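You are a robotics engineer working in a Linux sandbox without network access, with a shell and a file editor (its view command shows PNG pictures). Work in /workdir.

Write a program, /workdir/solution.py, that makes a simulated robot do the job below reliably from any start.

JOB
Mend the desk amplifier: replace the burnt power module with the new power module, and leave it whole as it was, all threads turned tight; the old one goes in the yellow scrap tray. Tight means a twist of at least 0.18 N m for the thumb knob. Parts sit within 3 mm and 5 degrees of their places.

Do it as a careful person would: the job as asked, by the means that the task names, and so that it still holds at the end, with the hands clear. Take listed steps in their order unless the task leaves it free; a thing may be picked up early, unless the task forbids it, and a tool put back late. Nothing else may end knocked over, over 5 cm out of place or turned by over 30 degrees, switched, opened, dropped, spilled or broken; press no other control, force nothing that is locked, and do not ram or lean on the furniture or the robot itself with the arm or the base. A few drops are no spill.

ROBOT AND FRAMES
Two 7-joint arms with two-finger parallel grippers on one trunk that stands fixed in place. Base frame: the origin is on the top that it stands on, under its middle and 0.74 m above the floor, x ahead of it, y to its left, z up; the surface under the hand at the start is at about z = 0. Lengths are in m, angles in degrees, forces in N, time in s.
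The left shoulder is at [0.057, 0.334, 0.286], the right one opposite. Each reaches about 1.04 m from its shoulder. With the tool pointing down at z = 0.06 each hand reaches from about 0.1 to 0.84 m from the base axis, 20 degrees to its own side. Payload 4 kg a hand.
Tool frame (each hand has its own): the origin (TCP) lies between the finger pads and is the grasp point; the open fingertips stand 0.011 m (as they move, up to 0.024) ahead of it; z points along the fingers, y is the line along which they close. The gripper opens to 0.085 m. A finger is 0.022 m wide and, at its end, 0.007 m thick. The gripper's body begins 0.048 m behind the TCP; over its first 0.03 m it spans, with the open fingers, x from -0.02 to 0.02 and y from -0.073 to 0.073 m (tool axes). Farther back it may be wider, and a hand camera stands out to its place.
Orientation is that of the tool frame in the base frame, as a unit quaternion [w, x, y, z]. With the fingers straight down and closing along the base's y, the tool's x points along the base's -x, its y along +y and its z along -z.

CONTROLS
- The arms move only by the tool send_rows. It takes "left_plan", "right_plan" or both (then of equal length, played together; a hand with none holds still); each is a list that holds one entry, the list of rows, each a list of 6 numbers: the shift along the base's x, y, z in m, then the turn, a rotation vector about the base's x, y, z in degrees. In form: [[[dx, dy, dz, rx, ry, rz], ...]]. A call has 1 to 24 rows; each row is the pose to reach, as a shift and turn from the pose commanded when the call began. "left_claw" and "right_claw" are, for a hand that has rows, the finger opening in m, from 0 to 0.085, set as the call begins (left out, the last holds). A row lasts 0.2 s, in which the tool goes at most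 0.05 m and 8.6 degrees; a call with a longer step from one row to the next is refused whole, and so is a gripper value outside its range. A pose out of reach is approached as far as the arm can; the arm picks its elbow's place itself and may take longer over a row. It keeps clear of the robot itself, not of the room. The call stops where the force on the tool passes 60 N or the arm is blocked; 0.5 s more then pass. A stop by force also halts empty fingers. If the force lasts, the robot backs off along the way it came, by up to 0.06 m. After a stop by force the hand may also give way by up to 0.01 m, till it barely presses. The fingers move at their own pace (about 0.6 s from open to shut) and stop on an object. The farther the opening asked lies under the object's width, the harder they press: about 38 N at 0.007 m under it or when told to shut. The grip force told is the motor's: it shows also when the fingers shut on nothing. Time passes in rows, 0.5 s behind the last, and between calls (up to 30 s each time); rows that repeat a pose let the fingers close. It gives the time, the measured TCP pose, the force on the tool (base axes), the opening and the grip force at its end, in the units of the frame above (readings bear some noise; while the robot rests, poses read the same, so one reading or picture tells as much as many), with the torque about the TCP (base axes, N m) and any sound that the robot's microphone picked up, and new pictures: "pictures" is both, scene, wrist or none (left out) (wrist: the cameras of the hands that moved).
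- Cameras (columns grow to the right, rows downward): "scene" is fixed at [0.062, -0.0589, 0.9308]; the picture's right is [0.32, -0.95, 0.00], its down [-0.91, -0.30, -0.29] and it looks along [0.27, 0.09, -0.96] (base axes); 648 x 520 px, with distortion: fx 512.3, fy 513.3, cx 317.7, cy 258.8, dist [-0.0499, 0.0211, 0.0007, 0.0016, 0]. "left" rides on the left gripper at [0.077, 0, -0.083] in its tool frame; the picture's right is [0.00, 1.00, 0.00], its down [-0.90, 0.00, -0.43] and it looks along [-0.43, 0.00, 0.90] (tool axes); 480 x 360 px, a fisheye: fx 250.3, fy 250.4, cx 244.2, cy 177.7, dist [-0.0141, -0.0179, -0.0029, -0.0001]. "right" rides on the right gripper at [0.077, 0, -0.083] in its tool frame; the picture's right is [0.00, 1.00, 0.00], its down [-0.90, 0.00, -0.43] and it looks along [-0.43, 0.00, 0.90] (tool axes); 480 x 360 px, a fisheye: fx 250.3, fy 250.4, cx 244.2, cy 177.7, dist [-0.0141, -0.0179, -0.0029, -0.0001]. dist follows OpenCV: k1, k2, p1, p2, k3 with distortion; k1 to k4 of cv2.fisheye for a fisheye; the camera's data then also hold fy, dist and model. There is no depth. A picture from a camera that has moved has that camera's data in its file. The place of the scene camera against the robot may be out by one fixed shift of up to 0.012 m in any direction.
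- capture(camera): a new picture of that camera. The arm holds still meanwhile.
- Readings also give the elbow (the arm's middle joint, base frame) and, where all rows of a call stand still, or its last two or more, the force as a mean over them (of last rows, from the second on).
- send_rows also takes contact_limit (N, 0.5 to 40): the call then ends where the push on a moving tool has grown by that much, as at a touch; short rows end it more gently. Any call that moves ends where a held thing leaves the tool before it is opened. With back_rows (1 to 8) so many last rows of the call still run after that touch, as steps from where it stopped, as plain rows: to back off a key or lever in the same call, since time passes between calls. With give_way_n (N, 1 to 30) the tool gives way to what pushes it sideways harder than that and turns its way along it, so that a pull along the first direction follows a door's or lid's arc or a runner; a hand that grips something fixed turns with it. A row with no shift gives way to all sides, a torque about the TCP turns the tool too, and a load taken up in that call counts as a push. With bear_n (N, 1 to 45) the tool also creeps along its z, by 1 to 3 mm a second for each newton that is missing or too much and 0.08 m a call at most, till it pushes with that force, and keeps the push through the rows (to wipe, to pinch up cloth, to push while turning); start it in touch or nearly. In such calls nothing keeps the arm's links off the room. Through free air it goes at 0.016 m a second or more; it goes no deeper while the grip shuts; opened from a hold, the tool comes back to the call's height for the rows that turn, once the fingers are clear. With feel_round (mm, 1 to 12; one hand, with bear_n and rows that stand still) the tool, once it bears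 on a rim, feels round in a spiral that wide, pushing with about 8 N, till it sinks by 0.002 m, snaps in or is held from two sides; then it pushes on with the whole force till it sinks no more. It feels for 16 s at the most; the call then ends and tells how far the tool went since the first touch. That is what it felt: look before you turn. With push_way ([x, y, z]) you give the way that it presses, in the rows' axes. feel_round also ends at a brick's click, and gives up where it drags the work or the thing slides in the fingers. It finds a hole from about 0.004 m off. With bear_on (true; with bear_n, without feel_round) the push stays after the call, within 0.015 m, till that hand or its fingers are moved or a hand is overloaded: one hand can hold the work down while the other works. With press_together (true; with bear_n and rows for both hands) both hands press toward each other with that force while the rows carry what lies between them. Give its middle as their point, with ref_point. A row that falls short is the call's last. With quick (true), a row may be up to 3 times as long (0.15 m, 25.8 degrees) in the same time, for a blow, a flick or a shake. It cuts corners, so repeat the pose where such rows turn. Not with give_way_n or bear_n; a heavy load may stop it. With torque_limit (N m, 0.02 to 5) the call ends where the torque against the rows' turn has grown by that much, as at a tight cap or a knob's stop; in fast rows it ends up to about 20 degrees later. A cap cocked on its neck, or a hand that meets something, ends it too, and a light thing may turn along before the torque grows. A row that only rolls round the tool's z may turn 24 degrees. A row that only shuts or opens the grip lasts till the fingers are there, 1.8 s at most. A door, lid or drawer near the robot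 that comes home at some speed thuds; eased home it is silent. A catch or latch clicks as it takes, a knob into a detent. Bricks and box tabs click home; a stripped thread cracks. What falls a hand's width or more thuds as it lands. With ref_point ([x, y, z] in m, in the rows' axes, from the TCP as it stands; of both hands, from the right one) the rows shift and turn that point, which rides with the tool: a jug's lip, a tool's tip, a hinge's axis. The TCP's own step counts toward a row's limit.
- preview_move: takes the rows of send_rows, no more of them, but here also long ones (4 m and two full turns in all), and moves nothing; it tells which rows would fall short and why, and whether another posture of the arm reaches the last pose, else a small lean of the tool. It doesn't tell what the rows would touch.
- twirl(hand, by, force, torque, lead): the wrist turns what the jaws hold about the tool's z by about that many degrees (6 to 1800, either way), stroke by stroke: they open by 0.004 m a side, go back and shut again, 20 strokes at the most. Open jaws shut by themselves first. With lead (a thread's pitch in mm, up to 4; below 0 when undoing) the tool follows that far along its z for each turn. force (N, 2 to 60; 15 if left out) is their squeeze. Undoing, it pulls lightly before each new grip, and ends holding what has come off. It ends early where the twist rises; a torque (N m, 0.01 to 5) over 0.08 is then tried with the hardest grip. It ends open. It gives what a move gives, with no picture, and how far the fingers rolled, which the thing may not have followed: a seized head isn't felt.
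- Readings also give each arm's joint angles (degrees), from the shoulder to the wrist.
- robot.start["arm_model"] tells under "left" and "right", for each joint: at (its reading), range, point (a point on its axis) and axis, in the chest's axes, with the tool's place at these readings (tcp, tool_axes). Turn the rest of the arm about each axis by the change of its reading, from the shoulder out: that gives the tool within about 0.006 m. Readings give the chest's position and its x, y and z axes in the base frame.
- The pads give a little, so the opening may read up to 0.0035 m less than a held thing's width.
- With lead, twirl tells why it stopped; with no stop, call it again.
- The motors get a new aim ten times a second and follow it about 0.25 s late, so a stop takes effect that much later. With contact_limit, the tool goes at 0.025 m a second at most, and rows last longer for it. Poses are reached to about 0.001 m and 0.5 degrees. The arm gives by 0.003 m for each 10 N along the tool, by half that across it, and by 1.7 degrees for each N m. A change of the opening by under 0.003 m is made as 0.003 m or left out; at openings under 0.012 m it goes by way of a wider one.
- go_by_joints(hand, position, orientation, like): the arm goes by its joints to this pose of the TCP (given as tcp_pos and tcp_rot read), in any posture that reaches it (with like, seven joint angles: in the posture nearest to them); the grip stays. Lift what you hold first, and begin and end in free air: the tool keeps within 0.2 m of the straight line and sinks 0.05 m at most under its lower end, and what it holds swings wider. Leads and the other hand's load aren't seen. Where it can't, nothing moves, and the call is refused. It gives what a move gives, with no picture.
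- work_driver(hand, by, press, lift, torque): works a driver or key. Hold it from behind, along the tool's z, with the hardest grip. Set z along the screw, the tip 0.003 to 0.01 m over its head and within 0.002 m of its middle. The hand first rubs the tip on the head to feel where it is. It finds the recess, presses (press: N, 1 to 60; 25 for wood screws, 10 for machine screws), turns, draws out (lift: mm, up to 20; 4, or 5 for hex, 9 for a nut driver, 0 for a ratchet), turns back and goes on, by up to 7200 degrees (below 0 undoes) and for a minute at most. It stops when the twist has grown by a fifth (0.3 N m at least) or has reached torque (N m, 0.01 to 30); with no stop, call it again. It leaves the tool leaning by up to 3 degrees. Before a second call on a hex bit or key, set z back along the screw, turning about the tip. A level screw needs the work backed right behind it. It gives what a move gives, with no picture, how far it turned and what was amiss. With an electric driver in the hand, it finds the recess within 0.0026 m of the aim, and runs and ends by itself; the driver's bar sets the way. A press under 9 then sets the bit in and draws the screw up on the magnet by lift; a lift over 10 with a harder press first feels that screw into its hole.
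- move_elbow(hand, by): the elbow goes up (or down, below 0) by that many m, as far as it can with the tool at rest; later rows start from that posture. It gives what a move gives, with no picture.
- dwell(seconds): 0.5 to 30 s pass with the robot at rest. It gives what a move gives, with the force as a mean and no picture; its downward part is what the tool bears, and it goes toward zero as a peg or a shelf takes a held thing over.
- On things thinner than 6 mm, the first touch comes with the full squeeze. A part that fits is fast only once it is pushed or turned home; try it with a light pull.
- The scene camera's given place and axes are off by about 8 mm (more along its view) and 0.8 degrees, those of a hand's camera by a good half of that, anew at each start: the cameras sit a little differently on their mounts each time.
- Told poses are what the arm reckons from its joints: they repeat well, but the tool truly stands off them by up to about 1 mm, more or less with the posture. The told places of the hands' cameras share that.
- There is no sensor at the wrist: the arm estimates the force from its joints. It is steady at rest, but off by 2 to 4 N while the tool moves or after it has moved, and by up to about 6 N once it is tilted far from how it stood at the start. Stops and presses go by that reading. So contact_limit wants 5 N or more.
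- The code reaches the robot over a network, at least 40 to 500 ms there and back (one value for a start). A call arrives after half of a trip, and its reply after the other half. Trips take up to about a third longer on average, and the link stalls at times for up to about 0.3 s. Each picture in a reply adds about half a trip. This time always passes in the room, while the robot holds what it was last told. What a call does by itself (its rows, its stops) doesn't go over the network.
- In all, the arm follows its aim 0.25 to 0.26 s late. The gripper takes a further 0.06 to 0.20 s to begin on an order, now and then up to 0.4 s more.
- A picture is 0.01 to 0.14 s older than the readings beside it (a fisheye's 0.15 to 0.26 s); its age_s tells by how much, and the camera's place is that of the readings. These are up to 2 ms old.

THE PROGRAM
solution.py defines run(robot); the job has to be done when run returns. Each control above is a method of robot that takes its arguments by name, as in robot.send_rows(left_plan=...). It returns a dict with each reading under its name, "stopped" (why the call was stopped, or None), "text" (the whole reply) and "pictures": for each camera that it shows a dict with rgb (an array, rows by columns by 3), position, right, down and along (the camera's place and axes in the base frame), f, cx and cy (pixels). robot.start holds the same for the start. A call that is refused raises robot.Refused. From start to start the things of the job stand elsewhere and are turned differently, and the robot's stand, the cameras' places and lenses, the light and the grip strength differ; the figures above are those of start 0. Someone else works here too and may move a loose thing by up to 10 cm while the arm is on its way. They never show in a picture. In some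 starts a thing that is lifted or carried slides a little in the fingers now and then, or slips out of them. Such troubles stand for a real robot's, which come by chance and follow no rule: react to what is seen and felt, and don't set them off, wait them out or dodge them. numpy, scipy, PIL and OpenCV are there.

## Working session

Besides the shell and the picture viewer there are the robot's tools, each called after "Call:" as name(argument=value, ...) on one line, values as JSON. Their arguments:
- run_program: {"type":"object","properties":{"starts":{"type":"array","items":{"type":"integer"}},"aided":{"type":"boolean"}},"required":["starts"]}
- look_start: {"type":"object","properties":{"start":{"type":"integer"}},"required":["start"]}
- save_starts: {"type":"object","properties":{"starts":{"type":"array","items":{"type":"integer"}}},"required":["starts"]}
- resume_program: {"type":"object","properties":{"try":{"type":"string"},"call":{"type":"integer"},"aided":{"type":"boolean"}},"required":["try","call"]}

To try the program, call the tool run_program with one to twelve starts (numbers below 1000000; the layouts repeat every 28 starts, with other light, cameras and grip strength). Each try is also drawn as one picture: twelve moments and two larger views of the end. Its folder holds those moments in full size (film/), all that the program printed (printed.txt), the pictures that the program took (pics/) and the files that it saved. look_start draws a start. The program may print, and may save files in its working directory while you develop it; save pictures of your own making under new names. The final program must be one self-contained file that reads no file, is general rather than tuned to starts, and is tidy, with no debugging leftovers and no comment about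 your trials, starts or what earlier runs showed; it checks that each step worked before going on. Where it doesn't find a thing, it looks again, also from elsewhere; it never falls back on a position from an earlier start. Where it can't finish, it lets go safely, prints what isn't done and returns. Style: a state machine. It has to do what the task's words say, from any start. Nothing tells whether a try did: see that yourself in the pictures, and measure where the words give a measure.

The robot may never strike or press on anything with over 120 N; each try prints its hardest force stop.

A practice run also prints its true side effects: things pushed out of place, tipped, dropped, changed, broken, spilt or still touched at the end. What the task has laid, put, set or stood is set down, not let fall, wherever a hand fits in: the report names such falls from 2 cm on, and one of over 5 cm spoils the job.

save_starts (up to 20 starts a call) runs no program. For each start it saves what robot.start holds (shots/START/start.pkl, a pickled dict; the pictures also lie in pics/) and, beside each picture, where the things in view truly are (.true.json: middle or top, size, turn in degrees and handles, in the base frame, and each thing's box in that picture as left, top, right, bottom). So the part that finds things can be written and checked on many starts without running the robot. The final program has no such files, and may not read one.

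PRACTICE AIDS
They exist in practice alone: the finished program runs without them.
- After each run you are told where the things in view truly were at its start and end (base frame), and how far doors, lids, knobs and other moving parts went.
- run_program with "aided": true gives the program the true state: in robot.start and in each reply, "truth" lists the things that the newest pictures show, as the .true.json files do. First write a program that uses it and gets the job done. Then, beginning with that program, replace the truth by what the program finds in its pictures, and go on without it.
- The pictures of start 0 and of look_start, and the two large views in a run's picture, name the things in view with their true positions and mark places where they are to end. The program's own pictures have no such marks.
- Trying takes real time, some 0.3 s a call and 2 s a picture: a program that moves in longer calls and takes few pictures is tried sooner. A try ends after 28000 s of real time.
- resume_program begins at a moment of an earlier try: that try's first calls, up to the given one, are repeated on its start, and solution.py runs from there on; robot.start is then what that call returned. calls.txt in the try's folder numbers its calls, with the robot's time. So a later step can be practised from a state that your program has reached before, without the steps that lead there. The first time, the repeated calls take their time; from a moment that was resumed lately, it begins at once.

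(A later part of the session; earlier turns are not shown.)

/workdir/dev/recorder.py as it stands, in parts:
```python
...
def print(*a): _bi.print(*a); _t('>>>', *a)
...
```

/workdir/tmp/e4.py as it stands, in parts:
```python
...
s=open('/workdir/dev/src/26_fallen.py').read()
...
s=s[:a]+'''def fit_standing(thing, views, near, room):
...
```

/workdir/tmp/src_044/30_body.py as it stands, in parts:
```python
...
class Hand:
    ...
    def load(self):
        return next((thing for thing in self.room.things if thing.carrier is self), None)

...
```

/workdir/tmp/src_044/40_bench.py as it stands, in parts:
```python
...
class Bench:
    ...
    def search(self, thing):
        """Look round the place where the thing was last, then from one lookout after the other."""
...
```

```bash
cd /workdir; awk '/KNOB_ON/{f=1} f' runs/046_start95/trace.txt | cut -c1-220 | head -70; sed -n 80,120p dev/recorder.py | cut -c1-260
```

```text
[152 523s] ===== KNOB_ON
[152 523s]   pick thumb knob left (0.3087 -0.0850 0.0000) y120.3 t0.0 err(0.1 0.2 0.0) 0 tilt 0 grip (0.0000 0.0000 0.0245) y-135.0 t0.0 lean 0 w27 gap 0.014
[156 530s]   track l z0.119 thumb knob s1.00 (0.3088 -0.0852 0.0000) y120.3 t0.0 err(-0.1 0.2 0.0) 0 tilt 0
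[158 532s]   track l z0.053 thumb knob s0.98 (0.3088 -0.0851 0.0000) y120.3 t0.0 err(-0.0 0.2 0.0) 0 tilt 0
[164 542s]   load thumb knob s0.21 slid [0.  0.  0.5] [0. 0. 0.] err(0.5 0.4 -37.1) 0 tilt 1
[167 546s]   load thumb knob s0.32 slid [-0.   0.  -2.1] [0.  0.2 0. ] err(0.1 0.4 -34.2) 0 tilt 1
[167 546s]   track l z0.118 lid s0.99 (0.2030 0.0284 0.0420) y84.3 t0.0 err(0.4 0.0 0.0) 0 tilt 0
[170 551s]   contact 8 z 0.0995 load z 0.0758 [0.0, 1.1, 1.1]
[173 554s]   track l z0.135 lid s0.95 (0.2029 0.0285 0.0420) y84.3 t0.0 err(0.4 0.2 0.0) 0 tilt 0
>>> While trying to set the thumb knob on its stud: the thumb knob is not where it was put.
[173 554s]   search thumb knob
[184 582s]   fallen thumb knob 4 agree 0.42 [0.217 0.068 0.059] tilt 5 bottom 0.0511 ('err', array([ 0.2,  0.6, -0.2]), 'tilt', 0)
[184 582s]   fallen thumb knob 4 agree 0.41 [0.217 0.067 0.059] tilt 3 bottom 0.0514 ('err', array([ 0.1,  0.5, -0.2]), 'tilt', 0)
[192 618s]   fallen thumb knob 4 agree 0.43 [0.217 0.067 0.057] tilt 6 bottom 0.0494 ('err', array([ 0. , -0.2, -1.6]), 'tilt', 0)
>>> While trying to set the thumb knob on its stud: no hand can get at the thumb knob.
[192 618s]   search thumb knob
[200 643s]   fallen thumb knob 4 agree 0.41 [0.217 0.067 0.06 ] tilt 6 bottom 0.0522 ('err', array([0.4, 0.4, 1. ]), 'tilt', 0)
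[208 680s]   fallen thumb knob 4 agree 0.43 [0.217 0.067 0.063] tilt 171 bottom 0.0536 ('err', array([ 0.4, -0.2,  3.8]), 'tilt', 0)
[208 680s]   pick thumb knob right (0.2179 0.0658 0.0697) y-61.1 t9.3 err(1.5 0.2 17.7) -0 tilt 0 grip (0.0093 0.0093 -0.0062) y45.0 t45.0 lean 39 w27 gap 0.006
[215 725s]   load thumb knob s0.26 slid [-0.  0. -4.] [ 0.  -1.5 -0. ] err(-0.2 1.8 22.2) 0 tilt 2
   [218 735s go_by_joints] thud stopped (right hand): the held thing left the tool; the commanded pose is now the measured one
>>> While trying to set the thumb knob on its stud: the thumb knob slipped out of the fingers.
[219 736s]   search thumb knob
[231 764s]   fallen thumb knob 4 agree 0.74 [ 0.131 -0.24   0.007] tilt 0 bottom 0.0000 ('err', array([0.4, 0.5, 0. ]), 'tilt', 180)
[231 764s]   fallen thumb knob 4 agree 0.74 [ 0.131 -0.24   0.007] tilt 0 bottom 0.0000 ('err', array([0.3, 0.5, 0. ]), 'tilt', 180)
[231 764s]   fallen thumb knob 4 agree 0.74 [ 0.131 -0.24   0.007] tilt 0 bottom 0.0000 ('err', array([0.4, 0.6, 0. ]), 'tilt', 180)
[231 764s]   pick thumb knob left (0.1314 -0.2404 0.0140) y61.1 t0.0 err(0.7 -0.1 14.0) 0 tilt 180 grip (-0.0126 0.0000 -0.0084) y-0.0 t60.0 lean 60 w27 gap 0.009
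[240 816s]   load thumb knob s0.61 slid [ 0.1 -0.   9.2] [0.  0.7 0. ] err(-7.1 0.0 9.2) 0 tilt 180
   REFUSED go_by_joints it found no way there; nothing moved
   REFUSED go_by_joints it found no way there; nothing moved
[247 834s]   set_down thumb knob (0.3200 -0.0550 0.0139) y90.0 t90.0 tilt 90 lean 31
[250 844s]   contact 8 z 0.0277 load z 0.0072 [1.1, 1.4, 0.9]
>>> While trying to set the thumb knob on its stud: the thumb knob was let go before it stood upright.
[252 848s]   search thumb knob
[260 871s]   fallen thumb knob 4 agree 0.86 [ 0.323 -0.053  0.014] tilt 90 bottom 0.0000 ('err', array([ 0. ,  0.4, -0.1]), 'tilt', 90)
[271 914s]   fallen thumb knob 4 agree 0.78 [ 0.324 -0.053  0.014] tilt 90 bottom 0.0000 ('err', array([ 0.6, -0.2, -0.1]), 'tilt', 90)
[271 914s]   pick thumb knob right (0.3234 -0.0602 0.0139) y-91.3 t90.0 err(7.2 0.6 17.9) -0 tilt 90 grip (0.0126 0.0000 0.0224) y-0.0 t60.0 lean 30 w27 gap 0.010
[279 944s]   load thumb knob s0.81 slid [ 0.  -0.  -1.1] [-0.  -0.3 -0. ] err(6.4 0.4 18.7) -0 tilt 90
   REFUSED go_by_joints it found no way there; nothing moved
   REFUSED go_by_joints it found no way there; nothing moved
[285 960s]   set_down thumb knob (0.3200 -0.0480 0.0000) y-90.0 t0.0 tilt 0 lean 60
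[288 969s]   contact 8 z 0.0214 load z -0.0002 [2.3, -3.0, -2.5]
[291 972s]   track r z0.117 thumb knob s0.90 (0.3198 -0.0503 0.0000) y-89.9 t0.0 err(0.3 -0.2 0.0) 0 tilt 0
>>> While trying to set the thumb knob on its stud: the thumb knob was shifted to where it can be gripped.
[292 974s]   search thumb knob
[303 1003s]   fallen thumb knob 4 agree 0.89 [ 0.32  -0.05   0.007] tilt 0 bottom 0.0000 ('err', array([-0.3,  0.3,  0. ]), 'tilt', 0)
[314 1047s]   fallen thumb knob 4 agree 0.84 [ 0.321 -0.05   0.007] tilt 0 bottom 0.0000 ('err', array([0.6, 0.2, 0. ]), 'tilt', 0)
[314 1047s] ===== KNOB_ON
[314 1047s]   pick thumb knob right (0.3206 -0.0498 0.0000) y-89.9 t0.0 err(-0.2 0.6 0.0) 0 tilt 0 grip (0.0000 0.0000 0.0245) y90.0 t0.0 lean 0 w27 gap 0.014
[318 1059s]   track r z0.120 thumb knob s0.90 (0.3201 -0.0497 0.0000) y-89.9 t0.0 err(-0.3 0.1 0.0) 0 tilt 0
[320 1061s]   track r z0.054 thumb knob s1.00 (0.3197 -0.0496 0.0000) y-89.9 t0.0 err(-0.4 -0.3 0.0) 0 tilt 0
[326 1071s]   load thumb knob s0.88 slid [ 0.  -0.  -0.5] [-0.  -0.3 -0. ] err(-0.2 -0.3 0.5) 0 tilt 1
[329 1074s]   load thumb knob s0.84 slid [ 0.  -0.  -0.5] [-0.  -0.1 -0. ] err(-0.6 -0.3 1.3) 0 tilt 1
[329 1074s]   track r z0.119 lid s0.99 (0.2027 0.0280 0.0420) y84.4 t0.0 err(-0.0 0.3 0.0) 0 tilt 0
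[332 1080s]   contact 8 z 0.0980 load z 0.0741 [0.3, -1.1, 0.3]
[335 1083s]   track r z0.136 lid s1.00 (0.2029 0.0278 0.0420) y84.3 t0.0 err(-0.2 0.1 0.0) 0 tilt 0
[335 1083s]   confirm thumb knob s0.94 off 0.6 err(0.2 -0.1 -0.5) 0 tilt 0
[335 1083s] ===== TIGHTEN
[339 1088s]   track r z0.128 lid s1.00 (0.2029 0.0278 0.0420) y84.3 t0.0 err(-0.2 0.1 0.0) 0 tilt 0
   [344 1267s twirl]  the twist at the wrist rose to the torque asked for
[344 1267s]   twirl right (2186.0, True) z 0.0921 [ 69.5  28.1   2.1 116.2  -1.8  35.1 -64.2]
[347 1270s]   track r z0.136 lid s0.99 (0.2030 0.0274 0.0420) y83.6 t0.0 err(0.3 0.1 0.0) -0 tilt 0
[347 1270s] ===== CLEAR
>>> The amplifier is mended.
calls 350 clock 1275.1 real 2439
    d = inverse(PADS) @ o @ inverse(gripped) @ PADS
    _p('  load', thing.name, 's%.2f' % s, 'slid', (d[:3, 3] * 1e3).round(1), Rotation.from_matrix(d[:3, :3]).as_rotvec(degrees=True).round(1), _err(thing, view.tool @ o))
    return o, s
_fle = fit_lens
def fit_lens(*a):
    r = _fle(*a); _LAST['lens'] = r[1]; return r
def _note_look(r, hand):
    job = getattr(REC, 'job', None)
    if job: REC.log[-1]['job'] = _snapshot(job)
_wrap(Hand, 'look', None, _note_look)
_wrap(Bench, 'track', lambda *a: _LAST.clear(), lambda r, b, h, t, *a: _p('  track', h.name[0], 'z%.3f' % h.pose[2, 3], b.face_of(t).name, 's%.2f' % _LAST.get('first', -1), _d(b.face_of(t).pose), _err(b.face_of(t), b.face_of(t).pose)))
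_wrap(Bench, 'confirm', None, lambda r, b, h, t, tol: b.face_of(t) is not t and _p('  confirm', t.name, 's%.2f' % _LAST['last'][1], 'off %.1f' % (1e3 * apart(_LAST['last'][0], t.pose)), _err(t, t.pose)))
_wrap(Bench, 'calibrate', None, lambda r, b, h, v: _p('  lens', h.name, 's%.2f' % _LAST['lens'], (h.lens[:3, 3] * 1e3).round(1), _err(b.lid, b.lid.pose)))
_wrap(Bench, 'pick', lambda b, t, h, g, s: _p('  pick', t.name, h.name, _d(t.pose), _err(t, t.pose), 'grip', _d(g.pose), 'lean %.0f w%.0f' % (lean_of(t.pose @ g.pose), g.width * 1e3), 'gap %.3f' % s.gap))
_wrap(Bench, 'set_down', lambda b, h, p, c=None: _p('  set_down', h.load.name, _d(p), 'tilt %.0f lean %.0f' % (tilt_of(p), lean_of(p @ inverse(h.load.offset)))))
_wrap(Bench, 'search', lambda b, t: _p('  search', t.name))
_wrap(Hand, 'lower', None, lambda r, h, g, f, *a: r and _p('  contact', f, 'z %.4f' % h.pose[2, 3], 'load z %.4f' % h.load.pose[2, 3] if h.load else '', h.reading('force')))
_wrap(Hand, 'twirl', None, lambda r, h, *a, **k: _p('  twirl', h.name, r, 'z %.4f' % h.pose[2, 3], h.posture))
_ff = find_fallen
def find_fallen(thing, views, spots, room):
    for e in [e for e in REC.log if e['call'] == 'capture'][-len(views):]: e['tag'] = 'FALL:' + thing.name
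    spots = list(spots); ps = _ff(thing, views, spots, room); t = REC.truth.get(_NAMES[thing.name])
    if not ps: _p('  fallen', thing.name, 'not found', len(views), np.round(spots, 3).tolist(), t and (t['centre'], t['tilt']))
    for p in ps: _p('  fallen', thing.name, len(views), 'agree %.2f' % Overlay(thing, views, thing.middle(p), room).agreement(p), thing.middle(p).round(3), 'tilt %.0f' % tilt_of(p), 'bottom %.4f' % thing.bottom(p), t and ('err', ((thing.middle(p) - t['centre']
    return ps
```

```bash
cd /workdir; cat > tmp/supp.py <<'EOF'
import glob,re,collections,numpy as np
S=collections.defaultdict(list)
for f in sorted(glob.glob('runs/0*_start*/trace.txt')):
    n=int(f.split('/')[1][:3])
    if n<25: continue
    lean=None; first=False
    for l in open(f):
        m=re.search(r'pick (thumb knob|lid|new module|burnt module) .* lean (\d+) w(\d+)',l)
        if m: lean=int(m.group(2)); first=True; continue
        if 'twirl' in l and 'True' in l: lean=0; first=True
        m=re.search(r'load (thumb knob|lid|new module|burnt module) s([\d.]+)',l)
        if m and lean==0:
            S[m.group(1),first].append((float(m.group(2)),f.split('/')[1],l.strip()[:130])); first=False
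for k,v in sorted(S.items()):
    v.sort(); print(k,len(v),np.percentile([x[0] for x in v],[0,1,5,50]).round(2))
    for x in v[:6]: print('    ',x[1],x[2])
EOF
python3 tmp/supp.py
```

```text
('burnt module', False) 193 [0.62 0.64 0.75 0.84]
     046_start85 [96 423s]   load burnt module s0.62 slid [0.1 0.1 4.9] [-0.1  3.6  0. ] err(0.6 -0.3 6.0) 1 tilt 5
     046_start85 [92 419s]   load burnt module s0.64 slid [0.1 0.1 4.9] [-0.1  3.8  0. ] err(1.4 -0.5 5.8) -0 tilt 5
     046_start85 [94 421s]   load burnt module s0.64 slid [0.1 0.1 5. ] [-0.1  3.7  0. ] err(0.2 -1.0 5.7) 1 tilt 5
     038_start44 [97 399s]   load burnt module s0.66 slid [-0.1 -0.   5.5] [ 0.  -1.1 -0.1]
     039_start1 [323 1347s]   load burnt module s0.68 slid [0.  0.1 7.2] [-0.  -0.8 -0. ] err(0.4 -0.2 0.9) 0 tilt 2
     037_start17 [96 404s]   load burnt module s0.73 slid [ 0.1 -0.  -0.2] [ 0.   0.5 -0.1]
('burnt module', True) 92 [0.58 0.59 0.66 0.84]
     042_start13 [95 408s]   load burnt module s0.58 slid [-0.  -0.   3.8] [ 0.1  0.5 -0.1] err(-0.9 0.9 3.5) 1 tilt 2
     046_start103 [88 379s]   load burnt module s0.59 slid [ 0.1  0.1 -0.8] [-0.1  1.6  0. ] err(-1.1 -0.8 0.8) -0 tilt 0
     042_start26 [171 704s]   load burnt module s0.61 slid [-0.1 -0.   0.6] [ 0.  -0.3  0. ] err(-0.4 -0.5 -0.5) -0 tilt 0
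     039_start5 [94 404s]   load burnt module s0.64 slid [ 0.1 -0.1 -0.6] [ 0.1  1.4 -0. ] err(-0.3 -0.3 0.5) 0 tilt 0
     046_start85 [89 414s]   load burnt module s0.64 slid [0.1 0.  4.7] [-0.   4.2  0. ] err(2.0 -0.3 6.9) -0 tilt 9
     046_start100 [94 394s]   load burnt module s0.67 slid [-0.   0.1 -0.1] [-0.1 -0.4  0. ] err(0.5 -0.6 0.3) 0 tilt 0
('lid', False) 77 [0.71 0.71 0.73 0.84]
     038_start50 [148 481s]   load lid s0.71 slid [ 0.1 -0.  -0.5] [0.1 0.4 0. ]
     042_start22 [487 1755s]   load lid s0.71 slid [-0.  -0.1 -0.5] [ 0.2  0.1 -0.1] err(0.1 -0.1 0.6) -0 tilt 0
     046_start100 [151 497s]   load lid s0.71 slid [0.1 0.1 8.8] [-0.2  0.2 -0.3] err(-0.4 0.2 0.1) 0 tilt 0
     037_start22 [161 501s]   load lid s0.72 slid [-0.   0.1 -0.5] [-0.2 -0.   0. ]
     039_start1 [461 1785s]   load lid s0.73 slid [-0.1  0.1 -0.7] [-0.1  0.1 -0.2] err(-0.1 -0.3 0.4) -0 tilt 0
     039_start10 [203 686s]   load lid s0.73 slid [-0.5 -0.  -1.1] [-0.  -0.2  0. ] err(-1.0 -0.2 0.5) -0 tilt 0
('lid', True) 161 [0.57 0.62 0.69 0.84]
     042_start26 [112 534s]   load lid s0.57 slid [-0.1  0.1 -0.3] [-0.2 -0.2 -0.1] err(-0.3 0.3 1.4) 0 tilt 0
     041_start26 [70 359s]   load lid s0.61 slid [-0.4 -0.  -0.1] [0.  0.  0.1] err(-0.0 -0.6 0.3) 1 tilt 0
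     027_start36 [69 368s]   load lid s0.63 slid [-0.2  0.  -0.5] [-0.1 -0.1 -0.1] err(0.1 -0.9 0.8) 1 tilt 0
     038_start50 [66 348s]   load lid s0.67 slid [-0.2  0.  -0.5] [ 0.   0.3 -0. ]
     038_start51 [69 370s]   load lid s0.68 slid [-0.1  0.  -0.9] [-0.1 -0.2  0. ]
     027_start38 [69 370s]   load lid s0.69 slid [ 0.   0.1 -1.1] [-0.2  0.   0. ] err(-0.4 0.8 1.3) -0 tilt 0
('new module', False) 153 [0.52 0.56 0.66 0.91]
     037_start20 [131 466s]   load new module s0.52 slid [ 0.2 -0.1  8.2] [0.  0.4 0. ]
     043_start12 [159 1787s]   load new module s0.54 slid [0.1 0.  6.7] [-0.1  0.9  0.1] err(0.2 0.9 1.1) 0 tilt 2
     042_start22 [431 1612s]   load new module s0.58 slid [ 0.1 -0.1  0.1] [ 0.  -0.6 -0. ] err(-2.3 -0.2 0.9) -0 tilt 1
     039_start4 [172 627s]   load new module s0.61 slid [ 0.1 -0.1 -0.3] [0. 0. 0.] err(-1.0 -0.2 0.1) -1 tilt 0
     037_start20 [133 467s]   load new module s0.62 slid [ 0.3 -0.   8.2] [-0.   0.7  0.1]
     043_start12 [165 1795s]   load new module s0.62 slid [-0.1  0.   6.5] [-0.  -1.8  0. ] err(-1.3 0.1 0.9) 0 tilt 2
('new module', True) 87 [0.48 0.51 0.59 0.83]
     038_start39 [117 429s]   load new module s0.48 slid [-0. -0.  0.] [-0.  -0.1  0. ]
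     038_start50 [120 435s]   load new module s0.52 slid [-0.   0.  -0.9] [-0.   0.1 -0. ]
     046_start84 [120 479s]   load new module s0.53 slid [ 0.   0.  -0.5] [-0.  -0.4  0. ] err(0.1 -0.1 0.7) 0 tilt 0
     039_start8 [222 802s]   load new module s0.56 slid [ 0.  -0.  -0.2] [-0.  -0.1  0.1] err(-1.2 0.3 0.7) -1 tilt 0
     046_start100 [119 436s]   load new module s0.58 slid [-0.  -0.  -0.4] [0.  0.5 0. ] err(-0.3 -1.0 0.6) 0 tilt 0
     038_start43 [119 441s]   load new module s0.60 slid [ 0.  -0.  -0.6] [-0.  -0.1  0. ]
('thumb knob', False) 95 [0.32 0.4  0.47 0.81]
     046_start95 [167 546s]   load thumb knob s0.32 slid [-0.   0.  -2.1] [0.  0.2 0. ] err(0.1 0.4 -34.2) 0 tilt 1
     042_start21 [725 2669s]   load thumb knob s0.41 slid [0.  0.  1.6] [ 0.  -0.1  0. ] err(-1.2 0.9 -1.6) -0 tilt 179
     042_start21 [746 2697s]   load thumb knob s0.41 slid [0.  0.  1.6] [ 0. -0.  0.] err(-1.3 0.9 -1.5) 0 tilt 179
     042_start21 [610 2338s]   load thumb knob s0.44 slid [-0.  -0.   1.2] [-0.   0.3 -0. ] err(0.9 0.4 -1.1) 0 tilt 179
     042_start21 [533 2104s]   load thumb knob s0.47 slid [-0.   0.   1.7] [0.  0.2 0. ] err(1.6 -0.5 -1.2) 0 tilt 180
     042_start21 [732 2678s]   load thumb knob s0.47 slid [ 0.  -0.  -2.5] [-0.  -0.1 -0. ] err(-1.0 0.6 2.6) -0 tilt 179
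('thumb knob', True) 158 [0.21 0.47 0.72 0.88]
     046_start95 [164 542s]   load thumb knob s0.21 slid [0.  0.  0.5] [0. 0. 0.] err(0.5 0.4 -37.1) 0 tilt 1
     042_start5 [252 872s]   load thumb knob s0.39 slid [-0. -0. -1.] [-0.   0.6 -0. ] err(0.5 -0.1 14.1) -0 tilt 180
     042_start21 [516 2080s]   load thumb knob s0.53 slid [-0.1  0.   1.6] [-0.   0.8  0. ] err(1.8 -0.8 -1.7) -0 tilt 180
     042_start21 [603 2327s]   load thumb knob s0.59 slid [-0.  -0.   0.9] [ 0.   0.5 -0. ] err(0.9 0.7 -0.9) -0 tilt 180
     042_start21 [717 2656s]   load thumb knob s0.59 slid [-0.1 -0.   1.8] [-0.  1. -0.] err(-1.9 0.3 -1.9) -0 tilt 180
     039_start0 [49 315s]   load thumb knob s0.68 slid [0.1 0.  2.4] [ 0.  -0.2  0. ] err(0.4 -0.3 0.7) 0 tilt 1
```

```bash
cd /workdir; python3 - <<'EOF'
import glob,pickle,re,collections
rows=[]
for f in sorted(glob.glob('runs/04[0-6]_start*/log.pkl')+glob.glob('runs/03[5-9]_start*/log.pkl')):
    try: L=pickle.load(open(f,'rb'))
    except Exception as e: continue
    out=[]
    for e in L:
        if e['tag']=='NEW_IN' and e['call']=='send_rows' and e['kw'].get('contact_limit') in (18,28):
            r=e['rep']; h='left' if 'left_plan' in e['kw'] else 'right'
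            out.append((e['kw']['contact_limit'],'snap' in str(r.get('heard')), round(r[h+'_force'][2],1), round(r[h+'_tcp_pos'][2],4), bool(r.get('stopped'))))
    if out: print(f.split('/')[1],out)
EOF
```

```text
037_start15 [(18, True, 0.5, 0.0559, True)]
037_start17 [(18, True, -0.4, 0.0528, True)]
037_start18 [(18, True, -1.5, 0.0532, True)]
037_start19 [(18, True, -0.4, 0.0534, True)]
037_start20 [(18, True, 0.3, 0.0595, True)]
037_start22 [(18, True, -2.1, 0.0587, True)]
037_start23 [(18, True, 2.1, 0.0534, True)]
037_start24 [(18, True, -2.6, 0.053, True)]
037_start44 [(18, True, -0.7, 0.0528, True)]
037_start49 [(18, True, 0.7, 0.0525, True)]
037_start54 [(18, True, 2.3, 0.0533, True)]
038_start27 [(18, False, 0.8, 0.054, True), (28, True, 25.1, 0.0529, False)]
038_start39 [(18, False, 0.8, 0.0542, True), (28, True, 26.6, 0.053, False)]
038_start40 [(18, True, 0.3, 0.0531, True)]
038_start41 [(18, False, 3.0, 0.0544, True), (28, True, 26.3, 0.0532, False)]
038_start43 [(18, False, 4.1, 0.0539, True), (28, True, 3.1, 0.0527, True)]
038_start44 [(18, True, -1.9, 0.0612, True)]
038_start45 [(18, True, -1.5, 0.0524, True)]
038_start46 [(18, True, 0.1, 0.0551, True)]
038_start47 [(18, True, 0.9, 0.057, True)]
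038_start48 [(18, True, -1.2, 0.0528, True)]
038_start50 [(18, True, -0.8, 0.053, True)]
038_start51 [(18, True, -0.2, 0.053, True)]
039_start0 [(18, True, -1.7, 0.053, True)]
039_start1 [(18, False, 6.1, 0.0611, True), (28, True, 29.7, 0.0599, False)]
039_start10 [(18, True, -2.7, 0.053, True)]
039_start11 [(18, False, 1.8, 0.0541, True), (28, True, 1.6, 0.0531, True)]
039_start2 [(18, True, 4.6, 0.0531, True)]
039_start20 [(18, True, -0.8, 0.0535, True)]
039_start3 [(18, False, 16.3, 0.0543, False), (28, True, 25.9, 0.053, False)]
039_start4 [(18, True, -4.7, 0.0531, True)]
039_start5 [(18, True, -0.7, 0.0526, True)]
039_start6 [(18, True, 1.0, 0.0537, True)]
039_start8 [(18, True, -1.0, 0.0534, True)]
041_start14 [(18, True, 0.2, 0.0533, True)]
041_start16 [(18, True, -1.6, 0.0532, True)]
041_start17 [(18, True, -0.7, 0.0536, True)]
041_start24 [(18, True, -2.1, 0.0532, True)]
041_start25 [(18, True, -3.8, 0.053, True)]
042_start13 [(18, False, 0.8, 0.0542, True), (28, True, 25.4, 0.0528, False)]
042_start18 [(18, False, 2.0, 0.0541, True), (28, True, -2.2, 0.0529, True)]
042_start20 [(18, True, -1.8, 0.0566, True)]
042_start21 [(18, False, 3.3, 0.0551, True), (28, True, 28.6, 0.054, False)]
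042_start22 [(18, True, 0.8, 0.0533, True)]
042_start26 [(18, True, -0.1, 0.0527, True)]
042_start3 [(18, True, 0.8, 0.0528, True)]
042_start5 [(18, False, 3.0, 0.0546, True), (28, True, 2.9, 0.0534, True)]
042_start7 [(18, True, -0.6, 0.0534, True)]
042_start9 [(18, True, -2.8, 0.0525, True)]
043_start12 [(18, True, -1.5, 0.0597, True)]
046_start100 [(18, False, -0.3, 0.0545, True), (28, True, 24.3, 0.0532, False)]
046_start101 [(18, True, 1.0, 0.0528, True)]
046_start102 [(18, True, -1.7, 0.0533, True)]
046_start103 [(18, True, -2.8, 0.0523, True)]
046_start104 [(18, True, -0.7, 0.0536, True)]
046_start84 [(18, False, 1.2, 0.0545, True), (28, True, 25.3, 0.0533, False)]
046_start85 [(18, True, -0.5, 0.0532, True)]
046_start95 [(18, True, -2.6, 0.0532, True)]
046_start96 [(18, False, 3.5, 0.0547, True), (28, True, 2.9, 0.0538, True)]
046_start97 [(18, True, 3.5, 0.0523, True)]
046_start98 [(18, True, 1.1, 0.053, True)]
046_start99 [(18, True, -1.4, 0.0532, True)]
```

Call:
run_program(starts=[105,106,107,108,109,110,111,112,113,114,115,116], aided=false)

```text
start 105: the program ran to its end; ended at 757 s after 208 calls; force stops 0; side effects: none; picture: runs/047_start105/film.png
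truly, at the start (base frame, m): amplifier case middle [0.215, -0.047, 0.04], turned 77.0 degrees; amplifier lid middle [0.214, -0.046, 0.055], turned 77.0 degrees; new power module middle [-0.002, 0.095, 0.018], turned 103.0 degrees; thumb knob middle [0.214, -0.046, 0.075], turned 77.0 degrees; scrap tray top [0.05, -0.195, 0.004], turned 90.0 degrees
truly, at the end (base frame, m): amplifier case middle [0.214, -0.046, 0.04], turned 77.0 degrees; amplifier lid middle [0.214, -0.045, 0.055], turned 77.0 degrees; thumb knob middle [0.214, -0.045, 0.075], turned 48.0 degrees; burnt power module middle [0.051, -0.195, 0.022], turned 45.0 degrees; scrap tray top [0.05, -0.195, 0.004], turned 90.0 degrees
While trying to put the lid back on: the lid stands elsewhere now.
While trying to put the lid back on: the lid stands elsewhere now.
The amplifier is mended.

start 106: the program ran to its end; ended at 769 s after 201 calls; force stops 0; side effects: none; picture: runs/047_start106/film.png
truly, at the start (base frame, m): amplifier case middle [0.22, 0.071, 0.04], turned 60.0 degrees; amplifier lid middle [0.22, 0.072, 0.055], turned 60.0 degrees; new power module middle [0.071, 0.129, 0.018], turned -2.0 degrees; thumb knob middle [0.22, 0.072, 0.075], turned 60.0 degrees; scrap tray top [0.05, -0.195, 0.004], turned 90.0 degrees
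truly, at the end (base frame, m): amplifier case middle [0.22, 0.072, 0.04], turned 60.0 degrees; amplifier lid middle [0.219, 0.073, 0.055], turned 60.0 degrees; thumb knob middle [0.22, 0.072, 0.075], turned 128.0 degrees; burnt power module middle [0.05, -0.195, 0.022], turned 45.0 degrees; scrap tray top [0.05, -0.195, 0.004], turned 90.0 degrees
While trying to take the lid off: the lid slipped out of the fingers.
The amplifier is mended.

start 107: the program ran to its end; ended at 772 s after 190 calls; force stops 0; side effects: none; picture: runs/047_start107/film.png
truly, at the start (base frame, m): amplifier case middle [0.247, -0.012, 0.04], turned -121.0 degrees; amplifier lid middle [0.247, -0.012, 0.055], turned -121.0 degrees; new power module middle [0.171, -0.163, 0.018], turned 96.0 degrees; thumb knob middle [0.247, -0.012, 0.075], turned -121.0 degrees; scrap tray top [0.25, 0.195, 0.004], turned -90.0 degrees; leaflet middle [0.501, -0.003, 0.133], turned -90.0 degrees; lid middle [0.42, 0.47, 0.23], turned -70.0 degrees; water bottle middle [0.42, 0.47, 0.127], turned -70.0 degrees; yellow scrap tray middle [0.25, 0.195, 0.012], turned -90.0 degrees; mug middle [0.28, 0.48, 0.068], turned -120.0 degrees
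truly, at the end (base frame, m): amplifier case middle [0.246, -0.013, 0.04], turned -121.0 degrees; amplifier lid middle [0.246, -0.013, 0.055], turned -121.0 degrees; thumb knob middle [0.246, -0.013, 0.075], turned 150.0 degrees; burnt power module middle [0.25, 0.195, 0.022], turned -180.0 degrees; scrap tray top [0.25, 0.195, 0.004], turned -90.0 degrees
truly, parts that move: kitchen scale tare button slides from 0 (shut) to 2 (open) mm: -0 at the start, -0 to -0 on the way, -0 at the end
The amplifier is mended.

start 108: the program ran to its end; ended at 1187 s after 293 calls; force stops 0; side effects: none; picture: runs/047_start108/film.png
truly, at the start (base frame, m): amplifier case middle [0.245, -0.055, 0.04], turned -102.0 degrees; amplifier lid middle [0.246, -0.055, 0.055], turned -102.0 degrees; new power module middle [0.331, -0.239, 0.018], turned 7.0 degrees; thumb knob middle [0.246, -0.055, 0.075], turned -102.0 degrees; scrap tray top [0.25, 0.195, 0.004], turned -90.0 degrees; leaflet middle [0.523, 0.017, 0.133], turned -84.0 degrees; lid middle [0.42, 0.47, 0.23], turned -70.0 degrees; yellow scrap tray middle [0.25, 0.195, 0.012], turned -90.0 degrees; water bottle middle [0.42, 0.47, 0.127], turned -70.0 degrees
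truly, at the end (base frame, m): amplifier case middle [0.245, -0.057, 0.04], turned -102.0 degrees; amplifier lid middle [0.245, -0.057, 0.055], turned -102.0 degrees; thumb knob middle [0.246, -0.057, 0.075], turned -99.0 degrees; burnt power module middle [0.25, 0.195, 0.022], turned -45.0 degrees; scrap tray top [0.25, 0.195, 0.004], turned -90.0 degrees
While trying to plug the new module in: the new module slipped out of the fingers.
While trying to plug the new module in: the new module was let go before it stood upright.
While trying to plug the new module in: the new module slipped out of the fingers.
While trying to plug the new module in: the new module stands elsewhere now.
The amplifier is mended.

start 109: the program ran to its end; ended at 715 s after 198 calls; force stops 0; side effects: none; picture: runs/047_start109/film.png
truly, at the start (base frame, m): amplifier case middle [0.193, -0.02, 0.04], turned -68.0 degrees; amplifier lid middle [0.194, -0.02, 0.055], turned -68.0 degrees; new power module middle [0.17, -0.311, 0.018], turned -96.0 degrees; thumb knob middle [0.194, -0.02, 0.075], turned -68.0 degrees; scrap tray top [0.25, 0.195, 0.004], turned -90.0 degrees; leaflet middle [0.471, 0.006, 0.133], turned -75.0 degrees; yellow scrap tray middle [0.25, 0.195, 0.012], turned -90.0 degrees; lid middle [0.42, 0.47, 0.23], turned -70.0 degrees; water bottle middle [0.42, 0.47, 0.127], turned -70.0 degrees
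truly, at the end (base frame, m): amplifier case middle [0.194, -0.021, 0.04], turned -68.0 degrees; amplifier lid middle [0.195, -0.021, 0.055], turned -68.0 degrees; new power module middle [0.209, -0.058, 0.025], turned -68.0 degrees; thumb knob middle [0.195, -0.02, 0.075], turned -36.0 degrees; burnt power module middle [0.25, 0.195, 0.022], turned -45.0 degrees; scrap tray top [0.25, 0.195, 0.004], turned -90.0 degrees
While trying to plug the new module in: the new module was shifted to where it can be gripped.
The amplifier is mended.

start 110: the program ran to its end; ended at 727 s after 198 calls; force stops 0; side effects: none; picture: runs/047_start110/film.png
truly, at the start (base frame, m): amplifier case middle [0.155, -0.023, 0.04], turned -13.0 degrees; amplifier lid middle [0.155, -0.022, 0.055], turned -13.0 degrees; new power module middle [0.039, -0.164, 0.018], turned 167.0 degrees; thumb knob middle [0.155, -0.022, 0.075], turned -13.0 degrees; scrap tray top [0.25, 0.195, 0.004], turned -90.0 degrees; leaflet middle [0.43, 0.011, 0.133], turned -87.0 degrees; yellow scrap tray middle [0.25, 0.195, 0.012], turned -90.0 degrees; lid middle [0.42, 0.47, 0.23], turned -70.0 degrees
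truly, at the end (base frame, m): amplifier case middle [0.155, -0.024, 0.04], turned -14.0 degrees; amplifier lid middle [0.155, -0.023, 0.055], turned -14.0 degrees; thumb knob middle [0.155, -0.023, 0.075], turned -8.0 degrees; burnt power module middle [0.25, 0.195, 0.022], turned 0.0 degrees; scrap tray top [0.25, 0.195, 0.004], turned -90.0 degrees
truly, parts that move: kitchen scale tare button slides from 0 (shut) to 2 (open) mm: -0 at the start, -0 to -0 on the way, -0 at the end
While trying to plug the new module in: the new module stands elsewhere now.
The amplifier is mended.

start 111: the program ran to its end; ended at 720 s after 195 calls; force stops 0; side effects: none; picture: runs/047_start111/film.png
truly, at the start (base frame, m): amplifier case middle [0.233, -0.016, 0.04], turned -122.0 degrees; amplifier lid middle [0.234, -0.016, 0.055], turned -122.0 degrees; new power module middle [0.23, -0.202, 0.018], turned 170.0 degrees; thumb knob middle [0.234, -0.016, 0.075], turned -122.0 degrees; scrap tray top [0.25, 0.195, 0.004], turned -90.0 degrees; leaflet middle [0.494, 0.017, 0.133], turned -81.0 degrees; lid middle [0.42, 0.47, 0.23], turned -70.0 degrees; yellow scrap tray middle [0.25, 0.195, 0.012], turned -90.0 degrees; water bottle middle [0.42, 0.47, 0.127], turned -70.0 degrees; mug middle [0.28, 0.48, 0.068], turned -120.0 degrees; parts bin middle [0.62, 0.5, 0.083], turned -90.0 degrees
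truly, at the end (base frame, m): amplifier case middle [0.232, -0.016, 0.04], turned -123.0 degrees; amplifier lid middle [0.233, -0.016, 0.055], turned -123.0 degrees; thumb knob middle [0.233, -0.016, 0.075], turned 154.0 degrees
truly, parts that move: kitchen scale tare button slides from 0 (shut) to 2 (open) mm: -0 at the start, -0 to -0 on the way, -0 at the end
The amplifier is mended.

start 112: the program ran to its end; ended at 735 s after 189 calls; force stops 0; side effects: none; picture: runs/047_start112/film.png
truly, at the start (base frame, m): amplifier case middle [0.247, 0.004, 0.04], turned -78.0 degrees; amplifier lid middle [0.247, 0.004, 0.055], turned -78.0 degrees; new power module middle [0.21, -0.174, 0.018], turned -38.0 degrees; thumb knob middle [0.247, 0.004, 0.075], turned -78.0 degrees; scrap tray top [0.25, 0.195, 0.004], turned -90.0 degrees; leaflet middle [0.534, 0.03, 0.133], turned -70.0 degrees; lid middle [0.42, 0.47, 0.23], turned -70.0 degrees; water bottle middle [0.42, 0.47, 0.127], turned -70.0 degrees; yellow scrap tray middle [0.25, 0.195, 0.012], turned -90.0 degrees; mug middle [0.28, 0.48, 0.068], turned -120.0 degrees
truly, at the end (base frame, m): amplifier case middle [0.244, 0.002, 0.04], turned -82.0 degrees; amplifier lid middle [0.245, 0.003, 0.055], turned -82.0 degrees; thumb knob middle [0.245, 0.002, 0.075], turned -114.0 degrees; burnt power module middle [0.25, 0.195, 0.022], turned -45.0 degrees; scrap tray top [0.25, 0.195, 0.004], turned -90.0 degrees
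truly, parts that move: kitchen scale tare button slides from 0 (shut) to 2 (open) mm: -0 at the start, -0 to -0 on the way, -0 at the end
The amplifier is mended.

start 113: the program ran to its end; ended at 772 s after 190 calls; force stops 0; side effects: none; picture: runs/047_start113/film.png
truly, at the start (base frame, m): amplifier case middle [0.222, -0.041, 0.04], turned -159.0 degrees; amplifier lid middle [0.222, -0.041, 0.055], turned -159.0 degrees; new power module middle [0.235, -0.315, 0.018], turned -95.0 degrees; thumb knob middle [0.222, -0.042, 0.075], turned -159.0 degrees; scrap tray top [0.25, 0.195, 0.004], turned -90.0 degrees; leaflet middle [0.463, -0.091, 0.133], turned -86.0 degrees; lid middle [0.42, 0.47, 0.23], turned -70.0 degrees; yellow scrap tray middle [0.25, 0.195, 0.012], turned -90.0 degrees; water bottle middle [0.42, 0.47, 0.127], turned -70.0 degrees
truly, at the end (base frame, m): amplifier case middle [0.22, -0.042, 0.04], turned -160.0 degrees; amplifier lid middle [0.221, -0.042, 0.055], turned -160.0 degrees; new power module middle [0.183, -0.056, 0.025], turned -160.0 degrees; thumb knob middle [0.221, -0.042, 0.075], turned -171.0 degrees; burnt power module middle [0.249, 0.195, 0.022], turned 180.0 degrees; scrap tray top [0.25, 0.196, 0.004], turned -90.0 degrees
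truly, parts that move: kitchen scale tare button slides from 0 (shut) to 2 (open) mm: -0 at the start, -0 to -0 on the way, -0 at the end
The amplifier is mended.

start 114: the program ran to its end; ended at 811 s after 211 calls; force stops 1, the hardest at 60 N; side effects: none; picture: runs/047_start114/film.png
truly, at the start (base frame, m): amplifier case middle [0.207, -0.037, 0.04], turned -9.0 degrees; amplifier lid middle [0.207, -0.036, 0.055], turned -9.0 degrees; new power module middle [0.066, -0.22, 0.018], turned 94.0 degrees; thumb knob middle [0.207, -0.036, 0.075], turned -9.0 degrees; scrap tray top [0.25, 0.195, 0.004], turned -90.0 degrees; leaflet middle [0.463, -0.02, 0.133], turned -98.0 degrees; yellow scrap tray middle [0.25, 0.195, 0.012], turned -90.0 degrees; lid middle [0.42, 0.47, 0.23], turned -70.0 degrees; water bottle middle [0.42, 0.47, 0.127], turned -70.0 degrees
truly, at the end (base frame, m): amplifier case middle [0.207, -0.037, 0.04], turned -9.0 degrees; amplifier lid middle [0.207, -0.037, 0.055], turned -9.0 degrees; thumb knob middle [0.207, -0.036, 0.075], turned -111.0 degrees; burnt power module middle [0.25, 0.195, 0.022], turned 45.0 degrees; scrap tray top [0.25, 0.195, 0.004], turned -90.0 degrees
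While trying to find the amplifier, the new module and the scrap tray: the right arm stopped on its way: stopped (right hand): the force on the tool passed its limit at 60 N (the readings are from after the stop); the commanded pose is now the measured one.
While trying to plug the new module in: the new module was shifted to where it can be gripped.
The amplifier is mended.

start 115: the program ran to its end; ended at 754 s after 204 calls; force stops 0; side effects: none; picture: runs/047_start115/film.png
truly, at the start (base frame, m): amplifier case middle [0.198, -0.006, 0.04], turned -67.0 degrees; amplifier lid middle [0.199, -0.006, 0.055], turned -67.0 degrees; new power module middle [0.039, -0.147, 0.018], turned -159.0 degrees; thumb knob middle [0.199, -0.006, 0.075], turned -67.0 degrees; scrap tray top [0.2, 0.195, 0.004], turned -90.0 degrees; lid middle [0.37, 0.47, 0.23], turned -70.0 degrees; leaflet middle [0.466, -0.036, 0.133], turned -75.0 degrees; water bottle middle [0.37, 0.47, 0.127], turned -70.0 degrees; parts bin middle [0.57, 0.5, 0.083], turned -90.0 degrees; yellow mini breadboard middle [0.635, 0.53, 0.028], turned -78.0 degrees; yellow scrap tray middle [0.2, 0.195, 0.012], turned -90.0 degrees; mug middle [0.23, 0.48, 0.068], turned -120.0 degrees
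truly, at the end (base frame, m): amplifier case middle [0.198, -0.006, 0.04], turned -67.0 degrees; amplifier lid middle [0.199, -0.006, 0.055], turned -67.0 degrees; thumb knob middle [0.199, -0.006, 0.075], turned -97.0 degrees; burnt power module middle [0.2, 0.197, 0.022], turned -90.0 degrees; scrap tray top [0.2, 0.196, 0.004], turned -90.0 degrees
While trying to set the thumb knob on its stud: the thumb knob stands elsewhere now.
The amplifier is mended.

start 116: the program ran to its end; ended at 746 s after 191 calls; force stops 0; side effects: none; picture: runs/047_start116/film.png
truly, at the start (base frame, m): amplifier case middle [0.22, -0.094, 0.04], turned -57.0 degrees; amplifier lid middle [0.221, -0.093, 0.055], turned -57.0 degrees; new power module middle [0.076, -0.2, 0.018], turned 151.0 degrees; thumb knob middle [0.221, -0.093, 0.075], turned -57.0 degrees; scrap tray top [0.25, 0.195, 0.004], turned -90.0 degrees; leaflet middle [0.439, -0.07, 0.133], turned -89.0 degrees; yellow scrap tray middle [0.25, 0.195, 0.012], turned -90.0 degrees; water bottle middle [0.42, 0.47, 0.127], turned -70.0 degrees
truly, at the end (base frame, m): amplifier case middle [0.219, -0.094, 0.04], turned -59.0 degrees; amplifier lid middle [0.22, -0.094, 0.055], turned -59.0 degrees; thumb knob middle [0.22, -0.094, 0.075], turned -99.0 degrees; burnt power module middle [0.249, 0.195, 0.022], turned 0.0 degrees; scrap tray top [0.25, 0.195, 0.004], turned -90.0 degrees
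truly, parts that move: kitchen scale tare button slides from 0 (shut) to 2 (open) mm: -0 at the start, -0 to -0 on the way, -0 at the end
The amplifier is mended.
```

View /workdir/runs/047_start114/film.png

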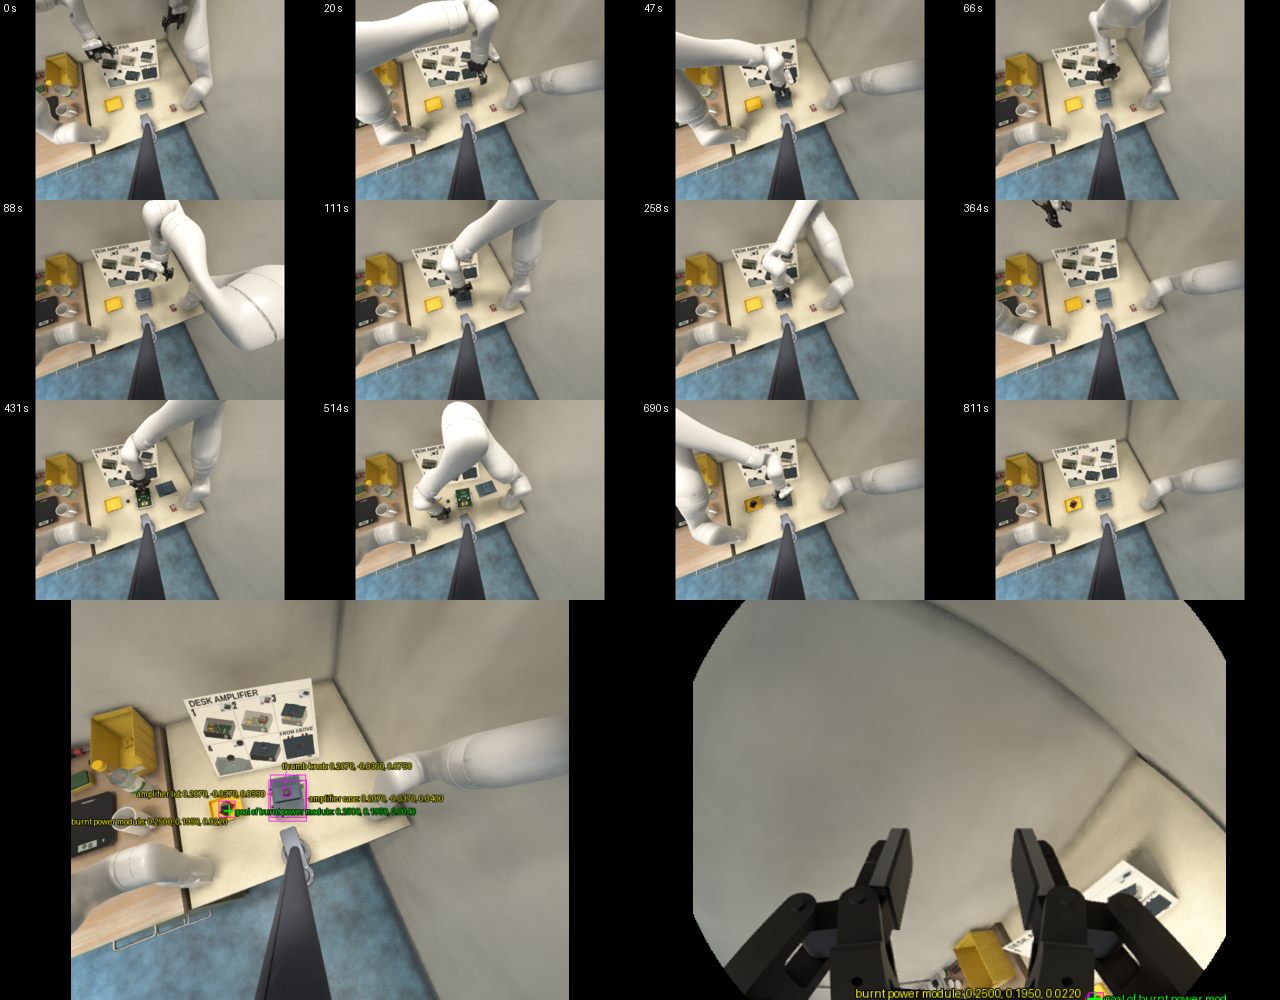

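```bash
cd /workdir; head -50 runs/047_start114/calls.txt | cut -c1-250; ls runs/047_start114 runs/047_start114/film; ls runs/047_start114/pics | head -50
```

```text
1 3.0 s go_by_joints
2 5.4 s go_by_joints
3 7.7 s go_by_joints
4 11.1 s go_by_joints
5 13.6 s go_by_joints
6 13.8 s capture
7 19.5 s go_by_joints
8 19.8 s capture
9 25.4 s go_by_joints
10 25.7 s capture
11 31.3 s go_by_joints
12 31.6 s capture
13 40.7 s go_by_joints
14 41.0 s capture
15 46.6 s go_by_joints
16 46.9 s capture
17 52.5 s go_by_joints
18 52.8 s capture
19 56.0 s go_by_joints
20 58.8 s go_by_joints
21 60.8 s go_by_joints
22 63.4 s go_by_joints
23 65.9 s go_by_joints
24 70.4 s go_by_joints
25 70.7 s capture
26 76.2 s go_by_joints
27 76.5 s capture
28 82.1 s go_by_joints
29 82.4 s capture
30 87.9 s go_by_joints
31 88.2 s capture
32 99.7 s go_by_joints
33 100.0 s capture
34 105.6 s go_by_joints
35 105.9 s capture
36 111.5 s go_by_joints
37 111.8 s capture
38 118.1 s send_rows
39 120.2 s go_by_joints
40 121.2 s send_rows
41 121.5 s capture
42 122.6 s send_rows
43 125.2 s send_rows
44 188.3 s twirl
45 257.6 s twirl
46 324.9 s twirl
47 325.8 s send_rows
48 328.6 s send_rows
49 328.9 s capture
50 334.5 s go_by_joints
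runs/047_start114:
calls.txt
film
film.png
pics
printed.txt
solution.py

runs/047_start114/film:
00_0s.png
01_20s.png
02_47s.png
03_66s.png
04_88s.png
05_111s.png
06_258s.png
07_364s.png
08_431s.png
09_514s.png
10_690s.png
11_811s.png
000_left.json
000_left.png
000_right.json
000_right.png
000_scene.json
000_scene.png
008_left.json
008_left.png
011_left.json
011_left.png
014_left.json
014_left.png
017_left.json
017_left.png
020_left.json
020_left.png
023_left.json
023_left.png
026_left.json
026_left.png
035_right.json
035_right.png
038_right.json
038_right.png
041_right.json
041_right.png
044_right.json
044_right.png
047_right.json
047_right.png
050_right.json
050_right.png
053_right.json
053_right.png
058_right.json
058_right.png
070_right.json
070_right.png
079_right.json
079_right.png
087_left.json
087_left.png
089_left.json
089_left.png
095_left.json
095_left.png
103_left.json
103_left.png
105_left.json
105_left.png
```

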